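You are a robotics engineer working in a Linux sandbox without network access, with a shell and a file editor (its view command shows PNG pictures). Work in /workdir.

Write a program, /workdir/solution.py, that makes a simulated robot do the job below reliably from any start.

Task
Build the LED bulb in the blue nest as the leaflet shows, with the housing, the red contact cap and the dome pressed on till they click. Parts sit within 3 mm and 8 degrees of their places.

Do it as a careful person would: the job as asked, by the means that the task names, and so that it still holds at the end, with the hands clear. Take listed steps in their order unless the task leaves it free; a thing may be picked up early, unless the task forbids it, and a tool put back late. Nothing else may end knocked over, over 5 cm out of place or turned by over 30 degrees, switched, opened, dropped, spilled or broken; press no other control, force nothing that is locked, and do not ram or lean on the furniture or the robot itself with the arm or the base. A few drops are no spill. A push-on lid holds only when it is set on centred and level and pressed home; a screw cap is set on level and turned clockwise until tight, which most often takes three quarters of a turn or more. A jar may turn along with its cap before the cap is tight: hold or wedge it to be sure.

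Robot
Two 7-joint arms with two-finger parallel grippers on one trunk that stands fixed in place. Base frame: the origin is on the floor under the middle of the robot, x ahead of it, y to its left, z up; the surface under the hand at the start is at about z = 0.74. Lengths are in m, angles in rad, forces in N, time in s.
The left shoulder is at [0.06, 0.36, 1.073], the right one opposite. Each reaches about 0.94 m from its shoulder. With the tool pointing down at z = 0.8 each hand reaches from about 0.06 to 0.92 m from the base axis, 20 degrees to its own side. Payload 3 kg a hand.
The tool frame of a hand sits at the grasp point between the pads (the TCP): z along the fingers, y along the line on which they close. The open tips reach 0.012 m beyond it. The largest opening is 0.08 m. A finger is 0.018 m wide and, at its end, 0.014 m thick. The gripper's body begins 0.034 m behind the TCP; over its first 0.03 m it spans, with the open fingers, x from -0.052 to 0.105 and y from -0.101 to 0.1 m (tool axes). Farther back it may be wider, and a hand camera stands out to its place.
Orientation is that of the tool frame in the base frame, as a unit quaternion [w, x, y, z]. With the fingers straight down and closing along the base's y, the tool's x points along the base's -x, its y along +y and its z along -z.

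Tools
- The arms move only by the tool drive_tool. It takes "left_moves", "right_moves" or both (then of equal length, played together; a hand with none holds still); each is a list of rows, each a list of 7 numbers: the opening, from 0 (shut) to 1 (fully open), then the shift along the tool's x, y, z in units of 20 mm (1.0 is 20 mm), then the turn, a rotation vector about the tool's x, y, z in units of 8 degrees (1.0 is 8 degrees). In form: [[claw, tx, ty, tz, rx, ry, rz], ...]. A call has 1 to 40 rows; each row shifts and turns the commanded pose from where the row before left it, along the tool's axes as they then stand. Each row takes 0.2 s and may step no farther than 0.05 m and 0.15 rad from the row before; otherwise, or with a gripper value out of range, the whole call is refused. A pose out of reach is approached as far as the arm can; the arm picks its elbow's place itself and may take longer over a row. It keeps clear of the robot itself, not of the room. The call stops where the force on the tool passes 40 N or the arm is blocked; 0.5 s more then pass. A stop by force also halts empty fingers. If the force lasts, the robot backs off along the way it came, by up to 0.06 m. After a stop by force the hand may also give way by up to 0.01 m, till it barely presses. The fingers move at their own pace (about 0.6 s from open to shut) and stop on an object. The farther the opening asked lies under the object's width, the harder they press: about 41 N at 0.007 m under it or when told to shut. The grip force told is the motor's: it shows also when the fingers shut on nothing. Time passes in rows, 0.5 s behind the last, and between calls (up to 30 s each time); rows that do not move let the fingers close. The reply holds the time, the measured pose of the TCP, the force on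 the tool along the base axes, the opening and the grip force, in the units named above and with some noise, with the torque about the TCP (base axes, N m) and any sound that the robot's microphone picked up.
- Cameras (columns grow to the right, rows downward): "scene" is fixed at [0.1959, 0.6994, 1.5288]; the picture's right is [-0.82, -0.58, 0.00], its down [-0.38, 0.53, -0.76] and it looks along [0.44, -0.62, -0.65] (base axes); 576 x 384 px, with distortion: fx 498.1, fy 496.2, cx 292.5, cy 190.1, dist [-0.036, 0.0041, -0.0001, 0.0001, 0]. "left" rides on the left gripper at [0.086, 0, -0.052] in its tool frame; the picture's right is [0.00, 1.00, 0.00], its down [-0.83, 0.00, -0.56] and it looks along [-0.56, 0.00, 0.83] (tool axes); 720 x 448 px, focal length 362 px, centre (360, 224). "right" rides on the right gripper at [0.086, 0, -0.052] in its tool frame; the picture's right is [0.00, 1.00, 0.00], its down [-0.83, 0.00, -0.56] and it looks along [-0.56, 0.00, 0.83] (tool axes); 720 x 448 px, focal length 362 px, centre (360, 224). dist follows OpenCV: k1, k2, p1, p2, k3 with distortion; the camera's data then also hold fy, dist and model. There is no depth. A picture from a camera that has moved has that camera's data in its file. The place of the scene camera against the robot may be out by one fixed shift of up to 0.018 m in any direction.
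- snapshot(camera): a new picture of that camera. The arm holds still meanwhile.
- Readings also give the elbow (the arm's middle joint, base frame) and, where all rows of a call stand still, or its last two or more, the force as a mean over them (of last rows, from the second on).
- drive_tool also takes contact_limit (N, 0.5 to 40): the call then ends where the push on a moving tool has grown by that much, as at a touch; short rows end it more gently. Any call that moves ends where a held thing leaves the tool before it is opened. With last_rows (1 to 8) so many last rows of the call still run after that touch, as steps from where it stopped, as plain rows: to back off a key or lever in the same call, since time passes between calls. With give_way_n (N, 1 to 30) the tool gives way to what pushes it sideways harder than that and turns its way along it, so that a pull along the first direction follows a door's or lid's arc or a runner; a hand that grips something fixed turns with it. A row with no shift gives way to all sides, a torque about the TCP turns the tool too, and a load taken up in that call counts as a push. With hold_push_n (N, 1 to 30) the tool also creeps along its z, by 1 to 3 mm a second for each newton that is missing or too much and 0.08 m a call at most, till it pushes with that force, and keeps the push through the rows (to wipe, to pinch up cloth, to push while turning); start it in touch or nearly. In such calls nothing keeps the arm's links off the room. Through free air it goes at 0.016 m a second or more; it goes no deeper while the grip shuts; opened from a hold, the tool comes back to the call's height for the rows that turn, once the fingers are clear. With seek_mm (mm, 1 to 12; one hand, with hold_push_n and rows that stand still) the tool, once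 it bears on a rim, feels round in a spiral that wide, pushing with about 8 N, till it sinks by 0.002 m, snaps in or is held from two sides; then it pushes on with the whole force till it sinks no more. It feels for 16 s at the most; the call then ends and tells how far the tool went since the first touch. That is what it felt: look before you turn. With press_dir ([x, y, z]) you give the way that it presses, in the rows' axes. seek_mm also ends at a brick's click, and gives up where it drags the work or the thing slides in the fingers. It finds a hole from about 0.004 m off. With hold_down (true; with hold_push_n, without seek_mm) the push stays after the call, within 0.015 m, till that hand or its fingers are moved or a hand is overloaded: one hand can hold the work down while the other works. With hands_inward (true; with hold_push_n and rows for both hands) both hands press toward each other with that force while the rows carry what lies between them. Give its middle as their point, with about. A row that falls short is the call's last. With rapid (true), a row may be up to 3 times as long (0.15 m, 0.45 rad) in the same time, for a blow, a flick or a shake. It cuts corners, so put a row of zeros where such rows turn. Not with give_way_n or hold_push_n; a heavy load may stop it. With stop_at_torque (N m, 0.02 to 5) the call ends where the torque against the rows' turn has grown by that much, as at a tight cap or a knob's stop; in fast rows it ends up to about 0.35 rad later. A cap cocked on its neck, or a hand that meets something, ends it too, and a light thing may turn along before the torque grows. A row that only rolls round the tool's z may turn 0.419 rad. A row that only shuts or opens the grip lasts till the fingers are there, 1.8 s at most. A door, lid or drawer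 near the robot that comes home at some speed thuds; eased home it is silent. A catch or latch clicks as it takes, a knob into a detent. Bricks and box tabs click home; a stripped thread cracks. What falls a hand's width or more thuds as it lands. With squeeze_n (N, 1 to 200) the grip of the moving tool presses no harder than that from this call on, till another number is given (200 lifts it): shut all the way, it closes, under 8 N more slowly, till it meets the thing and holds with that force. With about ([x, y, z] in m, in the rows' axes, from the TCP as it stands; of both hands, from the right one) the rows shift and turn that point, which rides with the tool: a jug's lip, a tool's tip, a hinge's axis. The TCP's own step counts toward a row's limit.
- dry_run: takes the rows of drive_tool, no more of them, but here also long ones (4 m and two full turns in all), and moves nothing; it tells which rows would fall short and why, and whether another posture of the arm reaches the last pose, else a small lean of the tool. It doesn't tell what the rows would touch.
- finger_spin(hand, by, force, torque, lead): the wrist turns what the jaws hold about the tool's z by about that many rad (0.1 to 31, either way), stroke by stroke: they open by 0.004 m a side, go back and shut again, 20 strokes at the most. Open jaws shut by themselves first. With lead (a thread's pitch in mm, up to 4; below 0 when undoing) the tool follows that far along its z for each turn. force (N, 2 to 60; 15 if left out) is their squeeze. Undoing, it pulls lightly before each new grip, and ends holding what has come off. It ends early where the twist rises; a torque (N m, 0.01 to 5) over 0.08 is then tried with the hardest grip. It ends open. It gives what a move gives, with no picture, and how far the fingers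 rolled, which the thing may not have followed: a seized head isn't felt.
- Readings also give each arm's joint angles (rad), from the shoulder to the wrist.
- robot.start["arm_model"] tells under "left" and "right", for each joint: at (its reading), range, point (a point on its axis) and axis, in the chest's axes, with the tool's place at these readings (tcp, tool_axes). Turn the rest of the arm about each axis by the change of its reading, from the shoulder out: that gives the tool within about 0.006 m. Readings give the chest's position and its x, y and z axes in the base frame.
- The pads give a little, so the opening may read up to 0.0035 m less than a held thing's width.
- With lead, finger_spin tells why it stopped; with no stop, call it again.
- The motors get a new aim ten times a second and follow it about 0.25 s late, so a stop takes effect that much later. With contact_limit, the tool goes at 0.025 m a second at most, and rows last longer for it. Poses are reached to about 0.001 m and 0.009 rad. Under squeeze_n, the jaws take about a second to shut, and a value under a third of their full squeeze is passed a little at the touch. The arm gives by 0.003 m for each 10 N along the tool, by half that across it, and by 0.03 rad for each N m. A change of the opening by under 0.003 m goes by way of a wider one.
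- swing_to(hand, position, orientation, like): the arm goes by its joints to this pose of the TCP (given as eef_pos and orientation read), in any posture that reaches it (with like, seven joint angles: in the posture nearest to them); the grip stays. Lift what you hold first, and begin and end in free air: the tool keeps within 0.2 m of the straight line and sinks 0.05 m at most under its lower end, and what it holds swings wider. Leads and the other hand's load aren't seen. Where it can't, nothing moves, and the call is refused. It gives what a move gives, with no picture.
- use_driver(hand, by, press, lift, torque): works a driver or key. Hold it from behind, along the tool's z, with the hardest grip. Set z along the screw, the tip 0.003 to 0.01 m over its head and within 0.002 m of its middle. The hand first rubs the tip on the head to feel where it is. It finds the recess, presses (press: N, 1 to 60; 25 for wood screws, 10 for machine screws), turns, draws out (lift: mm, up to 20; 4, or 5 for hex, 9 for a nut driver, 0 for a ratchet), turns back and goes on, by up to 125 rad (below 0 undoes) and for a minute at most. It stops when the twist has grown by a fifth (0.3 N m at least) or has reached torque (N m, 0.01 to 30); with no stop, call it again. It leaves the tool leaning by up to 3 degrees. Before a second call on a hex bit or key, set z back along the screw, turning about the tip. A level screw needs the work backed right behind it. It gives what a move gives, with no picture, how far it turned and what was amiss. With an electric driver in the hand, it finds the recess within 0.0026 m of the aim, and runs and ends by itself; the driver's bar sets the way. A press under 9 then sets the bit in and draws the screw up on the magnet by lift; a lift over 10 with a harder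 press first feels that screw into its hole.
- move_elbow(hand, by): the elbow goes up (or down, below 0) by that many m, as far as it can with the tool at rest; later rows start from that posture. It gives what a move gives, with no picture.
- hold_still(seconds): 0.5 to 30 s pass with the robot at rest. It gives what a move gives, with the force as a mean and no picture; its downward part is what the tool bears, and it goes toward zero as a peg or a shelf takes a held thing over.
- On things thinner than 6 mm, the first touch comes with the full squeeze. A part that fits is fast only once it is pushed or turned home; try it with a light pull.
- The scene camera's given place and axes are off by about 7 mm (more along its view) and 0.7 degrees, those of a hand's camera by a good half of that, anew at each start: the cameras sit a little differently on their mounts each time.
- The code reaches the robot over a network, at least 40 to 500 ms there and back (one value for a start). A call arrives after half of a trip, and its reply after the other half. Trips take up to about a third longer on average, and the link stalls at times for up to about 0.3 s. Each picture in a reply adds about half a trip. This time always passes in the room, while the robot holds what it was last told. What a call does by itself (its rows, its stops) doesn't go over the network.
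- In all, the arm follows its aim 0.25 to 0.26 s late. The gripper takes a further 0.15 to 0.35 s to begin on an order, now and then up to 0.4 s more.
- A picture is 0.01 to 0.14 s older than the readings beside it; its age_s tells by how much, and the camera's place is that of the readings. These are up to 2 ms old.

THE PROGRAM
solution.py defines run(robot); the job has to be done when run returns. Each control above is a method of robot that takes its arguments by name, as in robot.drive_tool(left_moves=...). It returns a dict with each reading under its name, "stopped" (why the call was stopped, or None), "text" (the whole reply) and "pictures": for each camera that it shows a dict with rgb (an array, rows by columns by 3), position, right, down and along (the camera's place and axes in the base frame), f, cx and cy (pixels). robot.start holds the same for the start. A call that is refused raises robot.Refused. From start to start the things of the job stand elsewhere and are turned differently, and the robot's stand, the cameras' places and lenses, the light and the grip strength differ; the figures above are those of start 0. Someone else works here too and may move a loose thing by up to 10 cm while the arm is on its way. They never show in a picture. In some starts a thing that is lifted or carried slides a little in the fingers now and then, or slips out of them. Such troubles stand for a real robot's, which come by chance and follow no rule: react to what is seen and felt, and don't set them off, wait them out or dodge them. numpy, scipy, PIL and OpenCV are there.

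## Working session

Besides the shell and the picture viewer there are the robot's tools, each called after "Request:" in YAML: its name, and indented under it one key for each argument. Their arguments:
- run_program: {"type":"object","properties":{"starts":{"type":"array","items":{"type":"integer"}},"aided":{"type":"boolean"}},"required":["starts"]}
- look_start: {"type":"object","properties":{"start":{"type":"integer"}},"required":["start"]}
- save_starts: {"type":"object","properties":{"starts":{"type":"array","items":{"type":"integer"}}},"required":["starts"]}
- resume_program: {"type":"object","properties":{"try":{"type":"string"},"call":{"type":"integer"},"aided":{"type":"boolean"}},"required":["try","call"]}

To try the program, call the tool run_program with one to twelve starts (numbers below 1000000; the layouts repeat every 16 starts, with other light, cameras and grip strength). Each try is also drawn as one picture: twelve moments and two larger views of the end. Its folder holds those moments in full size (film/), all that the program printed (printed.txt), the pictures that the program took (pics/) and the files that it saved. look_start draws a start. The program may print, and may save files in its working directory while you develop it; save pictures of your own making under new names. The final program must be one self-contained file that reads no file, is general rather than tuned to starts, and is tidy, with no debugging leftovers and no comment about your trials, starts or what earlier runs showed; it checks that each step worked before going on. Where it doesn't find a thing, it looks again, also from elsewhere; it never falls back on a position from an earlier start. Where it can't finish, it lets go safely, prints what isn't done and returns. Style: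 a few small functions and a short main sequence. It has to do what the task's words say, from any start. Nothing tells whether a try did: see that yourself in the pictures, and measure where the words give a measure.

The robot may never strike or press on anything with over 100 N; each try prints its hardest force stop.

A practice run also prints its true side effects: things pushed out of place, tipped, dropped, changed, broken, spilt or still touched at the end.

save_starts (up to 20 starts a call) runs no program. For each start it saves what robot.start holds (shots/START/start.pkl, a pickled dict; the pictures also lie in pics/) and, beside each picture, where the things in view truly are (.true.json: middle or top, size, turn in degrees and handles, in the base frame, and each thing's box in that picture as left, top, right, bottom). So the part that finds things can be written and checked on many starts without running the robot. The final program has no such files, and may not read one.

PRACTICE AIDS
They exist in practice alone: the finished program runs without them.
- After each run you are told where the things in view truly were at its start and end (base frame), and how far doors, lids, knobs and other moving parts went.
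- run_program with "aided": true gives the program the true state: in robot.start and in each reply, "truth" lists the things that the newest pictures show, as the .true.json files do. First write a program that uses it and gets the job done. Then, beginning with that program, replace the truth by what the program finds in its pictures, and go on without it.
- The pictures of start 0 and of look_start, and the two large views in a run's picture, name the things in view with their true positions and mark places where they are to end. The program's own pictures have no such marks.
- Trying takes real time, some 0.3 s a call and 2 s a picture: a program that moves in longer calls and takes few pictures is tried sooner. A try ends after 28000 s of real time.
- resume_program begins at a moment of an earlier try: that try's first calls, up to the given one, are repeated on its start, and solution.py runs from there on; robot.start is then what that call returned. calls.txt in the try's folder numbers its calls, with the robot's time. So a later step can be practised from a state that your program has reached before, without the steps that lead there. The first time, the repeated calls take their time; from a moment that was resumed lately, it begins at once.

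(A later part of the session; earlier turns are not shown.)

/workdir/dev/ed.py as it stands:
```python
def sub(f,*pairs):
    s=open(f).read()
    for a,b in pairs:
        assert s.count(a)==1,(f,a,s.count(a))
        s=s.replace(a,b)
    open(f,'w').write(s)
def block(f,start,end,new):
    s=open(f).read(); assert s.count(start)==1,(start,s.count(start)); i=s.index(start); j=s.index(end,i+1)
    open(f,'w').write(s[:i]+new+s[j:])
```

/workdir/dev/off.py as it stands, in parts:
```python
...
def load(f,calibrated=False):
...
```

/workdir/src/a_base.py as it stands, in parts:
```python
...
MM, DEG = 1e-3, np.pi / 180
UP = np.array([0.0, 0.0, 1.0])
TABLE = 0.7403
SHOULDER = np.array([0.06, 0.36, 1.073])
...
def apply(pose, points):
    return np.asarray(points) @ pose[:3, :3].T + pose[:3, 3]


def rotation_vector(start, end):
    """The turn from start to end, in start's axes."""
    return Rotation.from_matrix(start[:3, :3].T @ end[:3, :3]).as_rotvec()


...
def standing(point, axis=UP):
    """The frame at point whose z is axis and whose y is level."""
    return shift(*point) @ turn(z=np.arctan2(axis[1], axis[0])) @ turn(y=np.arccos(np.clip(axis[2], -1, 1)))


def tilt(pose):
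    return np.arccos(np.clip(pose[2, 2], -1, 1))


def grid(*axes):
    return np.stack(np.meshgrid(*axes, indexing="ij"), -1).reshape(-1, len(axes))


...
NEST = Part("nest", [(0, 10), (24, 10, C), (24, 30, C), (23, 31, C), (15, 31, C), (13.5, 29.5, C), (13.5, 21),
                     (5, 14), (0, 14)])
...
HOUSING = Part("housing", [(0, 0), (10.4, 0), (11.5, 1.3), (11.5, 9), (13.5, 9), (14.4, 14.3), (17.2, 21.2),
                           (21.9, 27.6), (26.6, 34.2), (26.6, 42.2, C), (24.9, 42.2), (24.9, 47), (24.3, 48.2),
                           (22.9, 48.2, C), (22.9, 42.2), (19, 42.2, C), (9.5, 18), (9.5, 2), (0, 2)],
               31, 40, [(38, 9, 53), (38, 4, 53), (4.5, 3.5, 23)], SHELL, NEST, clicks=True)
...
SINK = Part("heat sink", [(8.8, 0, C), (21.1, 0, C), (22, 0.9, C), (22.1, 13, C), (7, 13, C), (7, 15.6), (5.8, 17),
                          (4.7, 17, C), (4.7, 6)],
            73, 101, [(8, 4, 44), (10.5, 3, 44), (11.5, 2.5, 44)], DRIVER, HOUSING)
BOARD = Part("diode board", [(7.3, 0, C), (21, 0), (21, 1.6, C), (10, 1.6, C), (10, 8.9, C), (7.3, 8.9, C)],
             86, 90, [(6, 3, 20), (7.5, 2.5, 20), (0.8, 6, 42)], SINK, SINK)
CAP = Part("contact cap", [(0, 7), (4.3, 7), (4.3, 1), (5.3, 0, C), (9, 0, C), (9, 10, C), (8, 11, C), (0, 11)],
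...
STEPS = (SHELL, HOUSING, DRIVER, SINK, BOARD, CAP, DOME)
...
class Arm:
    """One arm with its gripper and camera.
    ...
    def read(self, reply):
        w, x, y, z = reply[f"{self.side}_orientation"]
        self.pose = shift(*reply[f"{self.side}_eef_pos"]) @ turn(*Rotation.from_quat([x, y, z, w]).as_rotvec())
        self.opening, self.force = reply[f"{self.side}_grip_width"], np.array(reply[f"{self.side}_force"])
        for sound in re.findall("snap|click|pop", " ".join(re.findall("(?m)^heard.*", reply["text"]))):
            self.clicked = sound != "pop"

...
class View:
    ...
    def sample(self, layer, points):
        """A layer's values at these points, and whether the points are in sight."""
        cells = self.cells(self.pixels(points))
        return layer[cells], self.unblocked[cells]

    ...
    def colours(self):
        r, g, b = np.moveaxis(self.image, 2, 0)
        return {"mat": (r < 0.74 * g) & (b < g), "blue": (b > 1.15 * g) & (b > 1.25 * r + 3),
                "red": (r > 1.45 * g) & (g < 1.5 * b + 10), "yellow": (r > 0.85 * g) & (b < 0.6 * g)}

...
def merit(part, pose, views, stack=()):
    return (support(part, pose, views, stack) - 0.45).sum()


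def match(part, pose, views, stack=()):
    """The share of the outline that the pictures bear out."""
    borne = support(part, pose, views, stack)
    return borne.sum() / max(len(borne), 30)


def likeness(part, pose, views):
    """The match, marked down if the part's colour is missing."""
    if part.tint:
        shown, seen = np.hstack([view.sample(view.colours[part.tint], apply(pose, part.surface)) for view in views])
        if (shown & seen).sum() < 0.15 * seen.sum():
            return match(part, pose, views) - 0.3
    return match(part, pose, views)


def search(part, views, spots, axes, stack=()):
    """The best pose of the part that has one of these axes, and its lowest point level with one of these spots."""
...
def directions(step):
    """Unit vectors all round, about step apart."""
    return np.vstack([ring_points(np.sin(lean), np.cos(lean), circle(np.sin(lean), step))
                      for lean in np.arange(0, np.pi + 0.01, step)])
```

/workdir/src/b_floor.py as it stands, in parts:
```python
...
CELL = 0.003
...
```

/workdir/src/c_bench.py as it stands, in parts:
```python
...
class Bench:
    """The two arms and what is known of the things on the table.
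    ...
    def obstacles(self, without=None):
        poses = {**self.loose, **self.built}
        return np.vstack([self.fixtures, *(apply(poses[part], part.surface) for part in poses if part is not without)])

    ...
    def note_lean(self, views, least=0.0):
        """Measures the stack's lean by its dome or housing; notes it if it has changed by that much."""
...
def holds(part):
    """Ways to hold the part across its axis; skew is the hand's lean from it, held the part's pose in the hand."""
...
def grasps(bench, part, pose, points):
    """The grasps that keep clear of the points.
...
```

View /workdir/tmp/a.png

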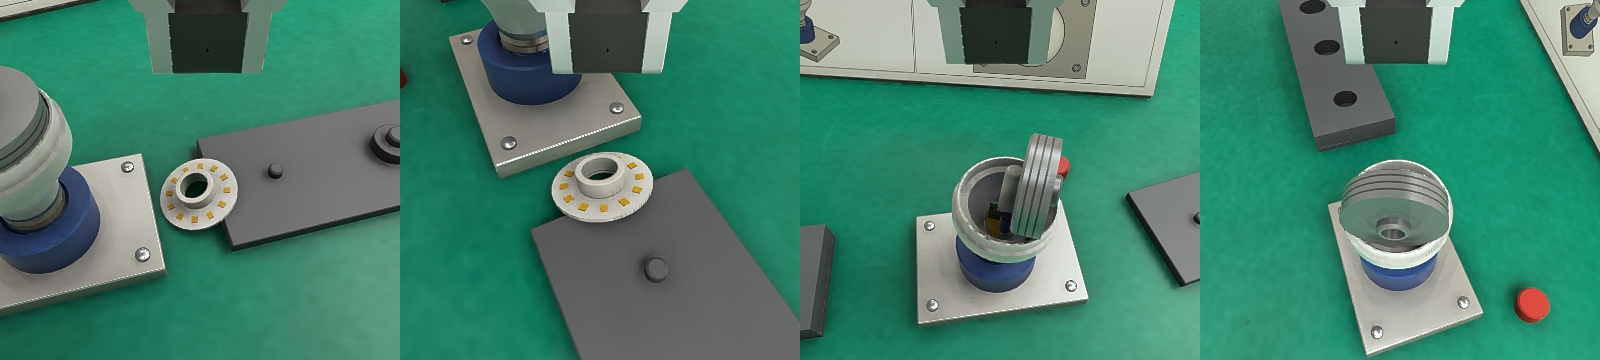

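```bash
cd /workdir && cat > dev/t30.py <<'EOF'
exec(open('/workdir/dev/off.py').read())
byname={p.name:p for p in (NEST,*STEPS)}
def bench_from(run,k=-1):
    S=pickle.load(open(f'runs/{run}/states.pkl','rb')); s=S[k]
    b=Bench.__new__(Bench); b.built={byname[n]:q for n,q in s['built'].items()}; b.loose={byname[n]:q for n,q in s['loose'].items()}
    b.fixtures=s['fixtures'].astype(float); b.lean=np.zeros(2); b.tried=[]; b.doubted=[]
    b.arms=[]
    for side in ('left','right'):
        a=Arm.__new__(Arm); a.side=side; a.sign=1 if side=='left' else -1; a.shoulder=SHOULDER*[1,a.sign,1]; a.load=None; b.arms.append(a)
    return b
if __name__=='__main__' and len(sys.argv)==1:
    b=bench_from('031_start260'); arms,V=load('runs/031_start260/views.pkl',True)
    views=[v for v in V if 'examine:diode' in v.tag][-2:]
    q=search(BOARD,views,grid(np.arange(-.004,.005,.002),np.arange(-.004,.005,.002),[0])+[.743,-.024,TABLE],directions(18*DEG)); print(q)
    P=b.obstacles(BOARD); print(len(grasps(b,BOARD,q,P)))
    F=b.fixtures; n=F[norm(F[:,:2]-q[:2,3],axis=1)<.035]; 
    for h in np.unique(n[:,2].round(4)): m=n[n[:,2].round(4)==h]; print(h,len(m),m.min(0)*1e3,m.max(0)*1e3)
    S=np.vstack([apply(r,p.surface) for p,r in b.built.items()])
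    for name,pts in (('stack only',S),('fixtures only',F),('low 2',np.vstack([S,F-UP*.002])),('low 4',np.vstack([S,F-UP*.004])),('low 6',np.vstack([S,F-UP*.006]))):
        G=sorted(grasps(b,BOARD,q,pts),key=lambda g:g.cost); print(name,len(G),[(round(g.cost),round(np.arctan2((inv(g.tool)@q)[0,2],-(inv(g.tool)@q)[2,2])/DEG),g.width) for g in G[:4]])
    print([(round(h.cost),round(h.skew/DEG)) for h in holds(BOARD)])
EOF
python dev/t30.py
```

```text
[[ 0.69 -0.73 -0.    0.74]
 [ 0.7   0.66  0.27 -0.02]
 [-0.2  -0.19  0.96  0.75]
 [ 0.    0.    0.    1.  ]]
0
0.7483 154 [712.  -58.  748.3] [775.  -34.  748.3]
0.7503 35 [721.    2.  750.3] [763.    8.  750.3]
stack only 0 []
fixtures only 99 [(2, 0, np.float64(0.02)), (3, 0, np.float64(0.02)), (4, 0, np.float64(0.02)), (4, 0, np.float64(0.02))]
low 2 0 []
low 4 0 []
low 6 0 []
[(0, 0), (6, -20), (4, -10), (2, 0), (4, 10), (6, 20), (22, -90), (20, -80), (18, -70), (16, -60), (14, -50), (12, -40), (10, -30), (8, -20), (6, -10), (4, 0), (6, 10), (8, 20), (10, 30), (12, 40), (14, 50), (16, 60), (18, 70), (20, 80), (22, 90), (10, 150), (8, 160), (6, 170), (4, 180), (6, 190), (8, 200), (10, 210)]
```

```bash
cd /workdir && cat > dev/t31.py <<'EOF'
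import sys; sys.argv.append('x'); exec(open('/workdir/dev/t30.py').read())
b=bench_from('031_start260')
q=standing([.7433,-.0248,.7458],[0,.27,.963]); P=b.obstacles(BOARD)
for extra in ((8.5,1.5,20),(8,1.5,20),(8,2,20)):
    BOARD.holds=np.vstack([BOARD.holds[:3],np.array(extra)*MM])
    G=sorted(grasps(b,BOARD,q,P),key=lambda g:g.cost); print(extra,len(G),[(round(g.cost),round(np.arctan2((inv(g.tool)@q)[0,2],-(inv(g.tool)@q)[2,2])/DEG)) for g in G[:4]],[round(h.skew/DEG) for h in holds(BOARD)][32:])
# on-top search with the close views
for run,tag,part in (('031_start267','check_stack:heat',SINK),):
    arms,V=load(f'runs/{run}/views.pkl',True); S=pickle.load(open(f'runs/{run}/states.pkl','rb'))
    W=[v for v in V if tag in v.tag]
    for i in range(0,8,2):
        views=W[i:i+2]; k=max(j for j,s in enumerate(S) if s['call']<views[0].log['call']); b=bench_from(run,k); b.lean=rotation_vector(np.eye(4),b.built[HOUSING])[:2]; b.note_lean(views)
        t=time.time(); near=np.arange(-0.021,0.022,CELL); stack=tuple(b.built)
        spots=apply(b.built[NEST],grid(near,near,np.arange(0.05,0.105,0.004)))
        q=search(part,views,spots,directions(22.5*DEG))
        T=[x for x in views[0].truth if x['name']=='heat sink'][0]
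        print(views[0].log['call'],apply(q,part.middle)*1e3,round(tilt(q)/DEG),'true',T['centre'],T['tilt'],'match',match(part,q,views),'merit',merit(part,q,views),round(time.time()-t))
        b.loose[part]=q; G=sorted(grasps(b,part,q,b.obstacles(part)),key=lambda g:g.cost); print('  ',len(G),[(round(g.cost),round(np.arctan2((inv(g.tool)@q)[0,2],-(inv(g.tool)@q)[2,2])/DEG)) for g in G[:4]])
EOF
python dev/t31.py; grep -n 'heat sink at' runs/031_start267/log.txt | tail -3 | cut -c1-200
```

```text
(8.5, 1.5, 20) 12 [(14, -30), (15, -30), (18, -30), (18, -30)] [-30, -20, -10, 0, 10, 20, 30]
(8, 1.5, 20) 12 [(14, -30), (15, -30), (18, -30), (18, -30)] [-30, -20, -10, 0, 10, 20, 30]
(8, 2, 20) 12 [(15, -30), (17, -30), (18, -30), (18, -30)] [-30, -20, -10, 0, 10, 20, 30]
154 [633.27 -17.94 833.18] 85 true [0.633, -0.018, 0.833] 92 match 0.513272255794507 merit 37.01426963978657 14
   364 [(13, -40), (13, 40), (13, -40), (14, 40)]
206 [638.07   0.49 807.16] 157 true [0.631, -0.019, 0.832] 98 match 0.42638155213273665 merit -16.36758437201353 14
   0 []
260 [629.75 -21.42 831.17] 110 true [0.63, -0.02, 0.832] 99 match 0.461487558872859 merit 7.662201768196957 13
   240 [(16, -60), (18, -60), (18, -60), (19, 60)]
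314 [630.37 -22.09 830.78] 111 true [0.63, -0.02, 0.832] 99 match 0.45026628797202867 merit 0.17761407734310986 16
   232 [(16, -60), (18, -60), (18, -60), (19, 60)]
191: 150  332.0   held [-0.1  0.  16.2] axis [-0.  0.] heat sink at [ 534.4 -290.   748.8] tilt 0.1 ERR [0.4 0.  0.8] true tilt 0 age 3
558: 467 1129.7   heat sink at [ 920.1 -626.   759.8] tilt 126.7 ERR [ 289.1 -605.   -71.2] true tilt 100 age 0
566: 473 1171.8    heat sink at [ 947.4 -628.8  748.6] tilt 136.3 ERR [ 316.4 -607.8  -82.4] true tilt 100 age 0 match [0.5, 0.09]
```

```bash
cd /workdir && python - <<'EOF'
exec(open('dev/ed.py').read())
sub('src/a_base.py',
("[(6, 3, 20), (7.5, 2.5, 20), (0.8, 6, 42)]","[(6, 3, 20), (7.5, 2.5, 20), (0.8, 6, 42), (8, 2, 20)]"),
('''    """The match, marked down if the part's colour is missing."""
    if part.tint:
        shown, seen = np.hstack([view.sample(view.colours[part.tint], apply(pose, part.surface)) for view in views])
        if (shown & seen).sum() < 0.15 * seen.sum():
            return match(part, pose, views) - 0.3
    return match(part, pose, views)
''','''    """The match, marked down if the part would be sunk in the table or if its colour is missing."""
    points = apply(pose, part.surface)
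    amiss = points[:, 2].min() < TABLE - 0.015
    if part.tint:
        shown, seen = np.hstack([view.sample(view.colours[part.tint], points) for view in views])
        amiss |= (shown & seen).sum() < 0.15 * seen.sum()
    return match(part, pose, views) - 0.3 * amiss
'''))
EOF
python - <<'EOF'
import re,glob,numpy as np
# lowest z errors of accepted fits in recent logs
z=[]
for f in glob.glob('/workdir/runs/0[23]*/log.txt'):
    for l in open(f):
        m=re.search(r'ERR \[(.*?)\] true tilt \d+ age 0',l)
        if m and 'built' not in l and 'held' not in l:
            e=[float(x) for x in m[1].split()]
            if np.hypot(*e[:2])<8: z.append(e[2])
z=np.array(z); print(len(z),np.sort(z)[:8],np.sort(z)[-5:])
EOF
./build.sh final; rm -rf src_032; cp -r src src_032
```

```text
2577 [-6.9 -6.6 -6.3 -6.3 -6.2 -6.1 -6.  -6. ] [3.8 3.9 4.  4.1 4.8]
1295 solution.py
```

Request:
run_program:
  starts: [300,301,302,303,304,305,306,307,308,309,310,311]
  aided: false

```text
start 300: the program ran to its end; ended at 559 s after 288 calls; force stops 0; side effects: none; picture: runs/032_start300/film.png
truly, at the start (base frame, m): screw shell middle [0.661, -0.116, 0.753], turned -13.0 degrees; driver middle [0.626, -0.068, 0.774], turned -53.0 degrees; heat sink middle [0.847, -0.023, 0.748], turned 66.0 degrees; diode board middle [0.802, -0.293, 0.759], turned -72.0 degrees; lamp housing middle [0.597, 0.23, 0.764], turned -158.0 degrees; contact cap middle [0.745, -0.004, 0.755], turned -62.0 degrees; opal dome middle [0.631, -0.179, 0.761], turned 92.0 degrees; drilled parts holder middle [0.74, 0.16, 0.749], turned -90.0 degrees; pegged parts holder middle [0.811, -0.321, 0.75], turned -72.0 degrees
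truly, at the end (base frame, m): screw shell middle [0.74, -0.05, 0.767], turned 26.0 degrees; lamp housing middle [0.74, -0.05, 0.795], turned -173.0 degrees; contact cap middle [0.739, -0.05, 0.841], turned -83.0 degrees; opal dome middle [0.74, -0.05, 0.834], turned 102.0 degrees
The bulb is built.

start 301: the program ran to its end; ended at 452 s after 241 calls; force stops 0; side effects: none; picture: runs/032_start301/film.png
truly, at the start (base frame, m): screw shell middle [0.723, 0.368, 0.753], turned -169.0 degrees; driver middle [0.75, 0.234, 0.774], turned 11.0 degrees; heat sink middle [0.706, 0.06, 0.748], turned 127.0 degrees; diode board middle [0.64, -0.11, 0.759], turned -90.0 degrees; lamp housing middle [0.533, 0.173, 0.764], turned 142.0 degrees; contact cap middle [0.623, -0.344, 0.745], turned 20.0 degrees; opal dome middle [0.437, -0.23, 0.761], turned -104.0 degrees; drilled parts holder middle [0.64, 0.31, 0.749], turned -90.0 degrees; pegged parts holder middle [0.64, -0.14, 0.75], turned -90.0 degrees
truly, at the end (base frame, m): screw shell middle [0.64, 0.1, 0.767], turned 166.0 degrees; driver middle [0.64, 0.1, 0.807], turned 1.0 degrees; heat sink middle [0.64, 0.1, 0.822], turned 87.0 degrees; diode board middle [0.64, 0.1, 0.831], turned -82.0 degrees; lamp housing middle [0.64, 0.1, 0.795], turned 132.0 degrees; opal dome middle [0.64, 0.1, 0.834], turned -81.0 degrees; drilled parts holder middle [0.64, 0.31, 0.749], turned -90.0 degrees
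The bulb is built.

start 302: the program ran to its end; ended at 514 s after 244 calls; force stops 0; side effects: none; picture: runs/032_start302/film.png
truly, at the start (base frame, m): screw shell middle [0.697, 0.209, 0.753], turned 24.0 degrees; driver middle [0.656, 0.105, 0.774], turned -43.0 degrees; heat sink middle [0.686, -0.069, 0.748], turned 6.0 degrees; diode board middle [0.506, -0.265, 0.759], turned -82.0 degrees; lamp housing middle [0.494, 0.18, 0.764], turned -121.0 degrees; contact cap middle [0.628, -0.408, 0.745], turned -105.0 degrees; opal dome middle [0.473, -0.168, 0.767], turned 34.0 degrees; pegged parts holder middle [0.51, -0.295, 0.75], turned -82.0 degrees; drilled parts holder middle [0.59, 0.11, 0.749], turned -90.0 degrees; small parts crate middle [0.92, 0.38, 0.785], turned -96.0 degrees
truly, at the end (base frame, m): screw shell middle [0.59, -0.1, 0.767], turned -17.0 degrees; driver middle [0.59, -0.1, 0.807], turned -55.0 degrees; heat sink middle [0.59, -0.1, 0.822], turned -29.0 degrees; diode board middle [0.59, -0.1, 0.831], turned -72.0 degrees; lamp housing middle [0.59, -0.1, 0.795], turned -133.0 degrees; opal dome middle [0.59, -0.1, 0.834], turned 65.0 degrees; pegged parts holder middle [0.51, -0.295, 0.75], turned -82.0 degrees
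The bulb is built.

start 303: the program ran to its end; ended at 467 s after 252 calls; force stops 0; side effects: none; picture: runs/032_start303/film.png
truly, at the start (base frame, m): screw shell middle [0.82, 0.289, 0.753], turned 42.0 degrees; driver middle [0.609, 0.054, 0.774], turned 163.0 degrees; heat sink middle [0.596, -0.056, 0.748], turned -46.0 degrees; diode board middle [0.772, -0.202, 0.759], turned -73.0 degrees; lamp housing middle [0.835, 0.363, 0.764], turned -46.0 degrees; contact cap middle [0.741, -0.049, 0.745], turned 13.0 degrees; opal dome middle [0.822, -0.381, 0.765], turned 83.0 degrees; drilled parts holder middle [0.74, 0.26, 0.749], turned -90.0 degrees; pegged parts holder middle [0.781, -0.231, 0.75], turned -73.0 degrees
truly, at the end (base frame, m): screw shell middle [0.74, 0.05, 0.767], turned -13.0 degrees; driver middle [0.74, 0.05, 0.807], turned 168.0 degrees; heat sink middle [0.74, 0.049, 0.822], turned -27.0 degrees; lamp housing middle [0.74, 0.05, 0.795], turned -72.0 degrees; contact cap middle [0.74, 0.049, 0.841], turned 15.0 degrees; opal dome middle [0.74, 0.049, 0.834], turned 150.0 degrees; drilled parts holder middle [0.74, 0.26, 0.749], turned -90.0 degrees
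The bulb is built.

start 304: the program ran to its end; ended at 566 s after 264 calls; force stops 0; side effects: none; picture: runs/032_start304/film.png
truly, at the start (base frame, m): screw shell middle [0.716, 0.197, 0.753], turned 103.0 degrees; driver middle [0.739, 0.479, 0.774], turned 54.0 degrees; heat sink middle [0.608, -0.116, 0.753], turned 177.0 degrees; diode board middle [0.661, -0.062, 0.759], turned -95.0 degrees; lamp housing middle [0.518, 0.163, 0.764], turned 130.0 degrees; contact cap middle [0.582, 0.075, 0.745], turned 51.0 degrees; opal dome middle [0.478, -0.243, 0.761], turned 114.0 degrees; pegged parts holder middle [0.658, -0.092, 0.75], turned -95.0 degrees; drilled parts holder middle [0.64, 0.36, 0.749], turned -90.0 degrees; leaflet middle [0.9, 0.235, 0.873], turned -84.0 degrees
truly, at the end (base frame, m): screw shell middle [0.64, 0.15, 0.767], turned 93.0 degrees; heat sink middle [0.639, 0.149, 0.822], turned 162.0 degrees; diode board middle [0.639, 0.149, 0.831], turned -86.0 degrees; lamp housing middle [0.64, 0.15, 0.795], turned 139.0 degrees; contact cap middle [0.639, 0.15, 0.841], turned 15.0 degrees; opal dome middle [0.64, 0.15, 0.834], turned 141.0 degrees; drilled parts holder middle [0.64, 0.36, 0.749], turned -90.0 degrees
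The bulb is built.

start 305: the program ran to its end; ended at 557 s after 298 calls; force stops 0; side effects: none; picture: runs/032_start305/film.png
truly, at the start (base frame, m): screw shell middle [0.537, -0.031, 0.752], turned 98.0 degrees; driver middle [0.6, -0.097, 0.774], turned -36.0 degrees; heat sink middle [0.462, 0.023, 0.748], turned 148.0 degrees; diode board middle [0.492, -0.174, 0.759], turned -93.0 degrees; lamp housing middle [0.452, 0.228, 0.764], turned 149.0 degrees; contact cap middle [0.693, -0.019, 0.745], turned 50.0 degrees; opal dome middle [0.634, -0.249, 0.761], turned 38.0 degrees; pegged parts holder middle [0.49, -0.204, 0.75], turned -93.0 degrees; drilled parts holder middle [0.59, 0.21, 0.749], turned -90.0 degrees; leaflet middle [0.837, 0.096, 0.873], turned -87.0 degrees
truly, at the end (base frame, m): screw shell middle [0.59, 0.0, 0.767], turned 135.0 degrees; driver middle [0.59, 0.0, 0.807], turned -32.0 degrees; heat sink middle [0.589, 0.001, 0.822], turned 159.0 degrees; lamp housing middle [0.59, 0.0, 0.795], turned 130.0 degrees; contact cap middle [0.59, 0.0, 0.841], turned 54.0 degrees; opal dome middle [0.59, 0.0, 0.834], turned 57.0 degrees; pegged parts holder middle [0.49, -0.204, 0.75], turned -93.0 degrees; drilled parts holder middle [0.59, 0.21, 0.749], turned -90.0 degrees
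Setback: the nest is not clearly in sight.
The bulb is built.

start 306: the program ran to its end; ended at 541 s after 246 calls; force stops 0; side effects: none; picture: runs/032_start306/film.png
truly, at the start (base frame, m): screw shell middle [0.688, 0.236, 0.753], turned -139.0 degrees; driver middle [0.472, 0.38, 0.774], turned 139.0 degrees; heat sink middle [0.703, -0.139, 0.748], turned 21.0 degrees; diode board middle [0.59, -0.11, 0.759], turned -90.0 degrees; lamp housing middle [0.393, 0.193, 0.764], turned 173.0 degrees; contact cap middle [0.763, -0.245, 0.745], turned 95.0 degrees; opal dome middle [0.481, -0.134, 0.761], turned 64.0 degrees; pegged parts holder middle [0.59, -0.14, 0.75], turned -90.0 degrees; drilled parts holder middle [0.59, 0.31, 0.749], turned -90.0 degrees; leaflet middle [0.871, 0.143, 0.873], turned -75.0 degrees
truly, at the end (base frame, m): screw shell middle [0.59, 0.1, 0.767], turned -151.0 degrees; driver middle [0.589, 0.1, 0.807], turned 114.0 degrees; heat sink middle [0.589, 0.1, 0.822], turned 47.0 degrees; diode board middle [0.59, 0.1, 0.831], turned -78.0 degrees; lamp housing middle [0.59, 0.1, 0.795], turned 179.0 degrees; opal dome middle [0.589, 0.1, 0.834], turned 76.0 degrees; drilled parts holder middle [0.59, 0.31, 0.749], turned -90.0 degrees; pegged parts holder middle [0.59, -0.14, 0.75], turned -90.0 degrees
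The bulb is built.

start 307: the program ran to its end; ended at 527 s after 251 calls; force stops 0; side effects: none; picture: runs/032_start307/film.png
truly, at the start (base frame, m): screw shell middle [0.694, 0.032, 0.753], turned -114.0 degrees; driver middle [0.749, 0.055, 0.774], turned 104.0 degrees; heat sink middle [0.619, -0.014, 0.754], turned 61.0 degrees; diode board middle [0.61, -0.214, 0.759], turned -81.0 degrees; lamp housing middle [0.763, -0.068, 0.764], turned -37.0 degrees; contact cap middle [0.686, -0.231, 0.745], turned -2.0 degrees; opal dome middle [0.675, -0.371, 0.765], turned 56.0 degrees; drilled parts holder middle [0.64, 0.26, 0.749], turned -90.0 degrees; pegged parts holder middle [0.615, -0.244, 0.75], turned -81.0 degrees; leaflet middle [0.925, 0.04, 0.873], turned -92.0 degrees
truly, at the end (base frame, m): screw shell middle [0.64, 0.05, 0.767], turned -112.0 degrees; driver middle [0.64, 0.049, 0.807], turned 106.0 degrees; heat sink middle [0.64, 0.05, 0.822], turned 21.0 degrees; lamp housing middle [0.64, 0.05, 0.795], turned -32.0 degrees; drilled parts holder middle [0.64, 0.26, 0.749], turned -90.0 degrees; pegged parts holder middle [0.615, -0.244, 0.75], turned -81.0 degrees
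The bulb is built.

start 308: the program ran to its end; ended at 529 s after 291 calls; force stops 0; side effects: none; picture: runs/032_start308/film.png
truly, at the start (base frame, m): screw shell middle [0.586, 0.237, 0.753], turned -90.0 degrees; driver middle [0.624, 0.349, 0.774], turned -110.0 degrees; heat sink middle [0.615, -0.211, 0.748], turned -32.0 degrees; diode board middle [0.745, -0.138, 0.759], turned -90.0 degrees; lamp housing middle [0.855, 0.105, 0.764], turned -90.0 degrees; contact cap middle [0.668, 0.087, 0.745], turned -66.0 degrees; opal dome middle [0.768, -0.412, 0.761], turned 74.0 degrees; pegged parts holder middle [0.745, -0.168, 0.75], turned -90.0 degrees; drilled parts holder middle [0.74, 0.26, 0.749], turned -90.0 degrees
truly, at the end (base frame, m): screw shell middle [0.74, 0.05, 0.767], turned -100.0 degrees; heat sink middle [0.74, 0.049, 0.822], turned -16.0 degrees; diode board middle [0.74, 0.049, 0.831], turned -73.0 degrees; lamp housing middle [0.74, 0.05, 0.795], turned -108.0 degrees; contact cap middle [0.74, 0.049, 0.841], turned -104.0 degrees; opal dome middle [0.74, 0.05, 0.834], turned 105.0 degrees; drilled parts holder middle [0.74, 0.26, 0.749], turned -90.0 degrees
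Setback: the housing is not where it was seen.
The bulb is built.

start 309: the program ran to its end; ended at 573 s after 275 calls; force stops 0; side effects: none; picture: runs/032_start309/film.png
truly, at the start (base frame, m): screw shell middle [0.579, 0.239, 0.753], turned 71.0 degrees; driver middle [0.748, 0.07, 0.774], turned -178.0 degrees; heat sink middle [0.742, 0.011, 0.748], turned 152.0 degrees; diode board middle [0.557, -0.106, 0.759], turned -79.0 degrees; lamp housing middle [0.487, 0.447, 0.764], turned -84.0 degrees; contact cap middle [0.596, 0.048, 0.749], turned -66.0 degrees; opal dome middle [0.729, -0.201, 0.761], turned 81.0 degrees; drilled parts holder middle [0.64, 0.31, 0.749], turned -90.0 degrees; pegged parts holder middle [0.563, -0.136, 0.75], turned -79.0 degrees; leaflet middle [0.9, 0.166, 0.873], turned -87.0 degrees
truly, at the end (base frame, m): screw shell middle [0.64, 0.1, 0.767], turned 60.0 degrees; heat sink middle [0.639, 0.101, 0.822], turned 143.0 degrees; diode board middle [0.639, 0.102, 0.831], turned -69.0 degrees; lamp housing middle [0.64, 0.1, 0.795], turned -125.0 degrees; contact cap middle [0.639, 0.101, 0.841], turned -159.0 degrees; opal dome middle [0.639, 0.101, 0.834], turned 104.0 degrees; drilled parts holder middle [0.64, 0.31, 0.749], turned -90.0 degrees; pegged parts holder middle [0.563, -0.136, 0.75], turned -79.0 degrees
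Setback: the contact cap needs a better grip.
The bulb is built.

start 310: the program ran to its end; ended at 477 s after 249 calls; force stops 0; side effects: none; picture: runs/032_start310/film.png
truly, at the start (base frame, m): screw shell middle [0.531, 0.074, 0.753], turned -161.0 degrees; driver middle [0.734, -0.215, 0.774], turned -102.0 degrees; heat sink middle [0.751, 0.013, 0.748], turned -91.0 degrees; diode board middle [0.535, -0.258, 0.759], turned -81.0 degrees; lamp housing middle [0.531, -0.089, 0.764], turned -93.0 degrees; contact cap middle [0.734, -0.107, 0.745], turned 138.0 degrees; opal dome middle [0.715, -0.335, 0.761], turned 147.0 degrees; drilled parts holder middle [0.64, 0.16, 0.749], turned -90.0 degrees; pegged parts holder middle [0.54, -0.287, 0.75], turned -81.0 degrees; leaflet middle [0.942, -0.065, 0.873], turned -82.0 degrees
truly, at the end (base frame, m): screw shell middle [0.64, -0.05, 0.767], turned -168.0 degrees; driver middle [0.64, -0.05, 0.807], turned -90.0 degrees; heat sink middle [0.64, -0.05, 0.822], turned -98.0 degrees; lamp housing middle [0.64, -0.05, 0.795], turned -98.0 degrees; contact cap middle [0.64, -0.05, 0.841], turned 150.0 degrees; opal dome middle [0.64, -0.05, 0.834], turned 173.0 degrees; pegged parts holder middle [0.54, -0.287, 0.75], turned -81.0 degrees; drilled parts holder middle [0.64, 0.16, 0.749], turned -90.0 degrees
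The bulb is built.

start 311: the program ran to its end; ended at 841 s after 385 calls; force stops 0; side effects: none; picture: runs/032_start311/film.png
truly, at the start (base frame, m): screw shell middle [0.569, 0.186, 0.753], turned 19.0 degrees; driver middle [0.763, 0.068, 0.774], turned 112.0 degrees; heat sink middle [0.65, -0.476, 0.748], turned 177.0 degrees; diode board middle [0.618, -0.255, 0.759], turned -88.0 degrees; lamp housing middle [0.778, -0.092, 0.764], turned 22.0 degrees; contact cap middle [0.618, -0.102, 0.745], turned -107.0 degrees; opal dome middle [0.752, -0.314, 0.761], turned 135.0 degrees; pegged parts holder middle [0.619, -0.285, 0.75], turned -88.0 degrees; drilled parts holder middle [0.69, 0.16, 0.749], turned -90.0 degrees
truly, at the end (base frame, m): screw shell middle [0.69, -0.05, 0.767], turned 2.0 degrees; driver middle [0.69, -0.05, 0.807], turned 88.0 degrees; diode board middle [0.689, -0.049, 0.831], turned -77.0 degrees; lamp housing middle [0.69, -0.05, 0.795], turned 33.0 degrees; contact cap middle [0.689, -0.05, 0.841], turned -109.0 degrees; opal dome middle [0.69, -0.05, 0.834], turned 161.0 degrees; pegged parts holder middle [0.619, -0.284, 0.75], turned -88.0 degrees
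Setback: the driver has slipped out of the fingers.
Setback: the heat sink has slipped out of the fingers.
Setback: the heat sink has slipped out of the fingers.
The bulb is built.
```

```bash
cd /workdir; python -c "
import cv2
a=cv2.imread('runs/032_start307/film.png'); print(a.shape); cv2.imwrite('tmp/a.png',a[600:])"; ls runs/032_start305/pics | head -40 | tr '\n' ' '; cat runs/032_start305/pics/$(ls runs/032_start305/pics | grep json | sed -n 12p)
```

```text
(1000, 1280, 3)
000_left.json 000_left.png 000_right.json 000_right.png 000_scene.json 000_scene.png 006_left.json 006_left.png 009_left.json 009_left.png 013_left.json 013_left.png 016_left.json 016_left.png 023_right.json 023_right.png 026_right.json 026_right.png 030_right.json 030_right.png 033_right.json 033_right.png 037_right.json 037_right.png 041_right.json 041_right.png 044_right.json 044_right.png 048_right.json 048_right.png 055_left.json 055_left.png 058_left.json 058_left.png 062_left.json 062_left.png 065_left.json 065_left.png 072_right.json 072_right.png {"position": [0.6138, -0.0642, 0.8975], "right": [-0.9118, -0.4106, -0.0012], "down": [-0.3404, 0.7542, 0.5616], "along": [-0.2297, 0.5124, -0.8274], "f": 361.9, "cx": 360.0, "cy": 224.0, "age_s": 0.051}
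```

View /workdir/tmp/a.png

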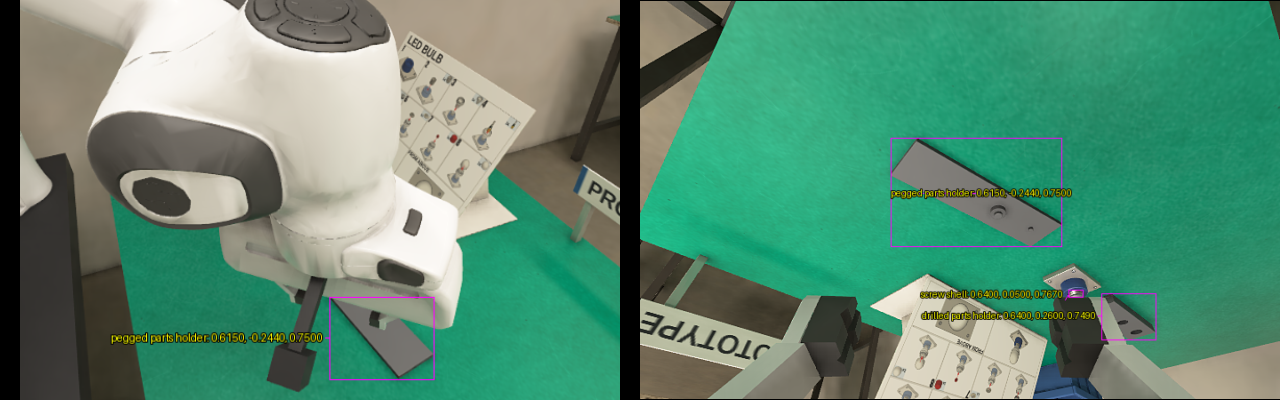

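```bash
cd /workdir && ls runs | tail -15 && ls runs/032_start307 && ls runs/032_start307/pics | tail -12 && cat runs/032_start307/printed.txt | tail -20 && diff -rq src src_032; md5sum solution.py; ls runs/032_start307/*.py 2>/dev/null
```

```text
031_start265
031_start266
031_start267
032_start300
032_start301
032_start302
032_start303
032_start304
032_start305
032_start306
032_start307
032_start308
032_start309
032_start310
032_start311
calls.txt
film
film.png
pics
printed.txt
solution.py
261_right.json
261_right.png
264_right.json
264_right.png
268_right.json
268_right.png
275_right.json
275_right.png
286_right.json
286_right.png
289_right.json
289_right.png
The bulb is built.
6082f70ce16abbb4776b9d29f972ca7e  solution.py
runs/032_start307/solution.py
```

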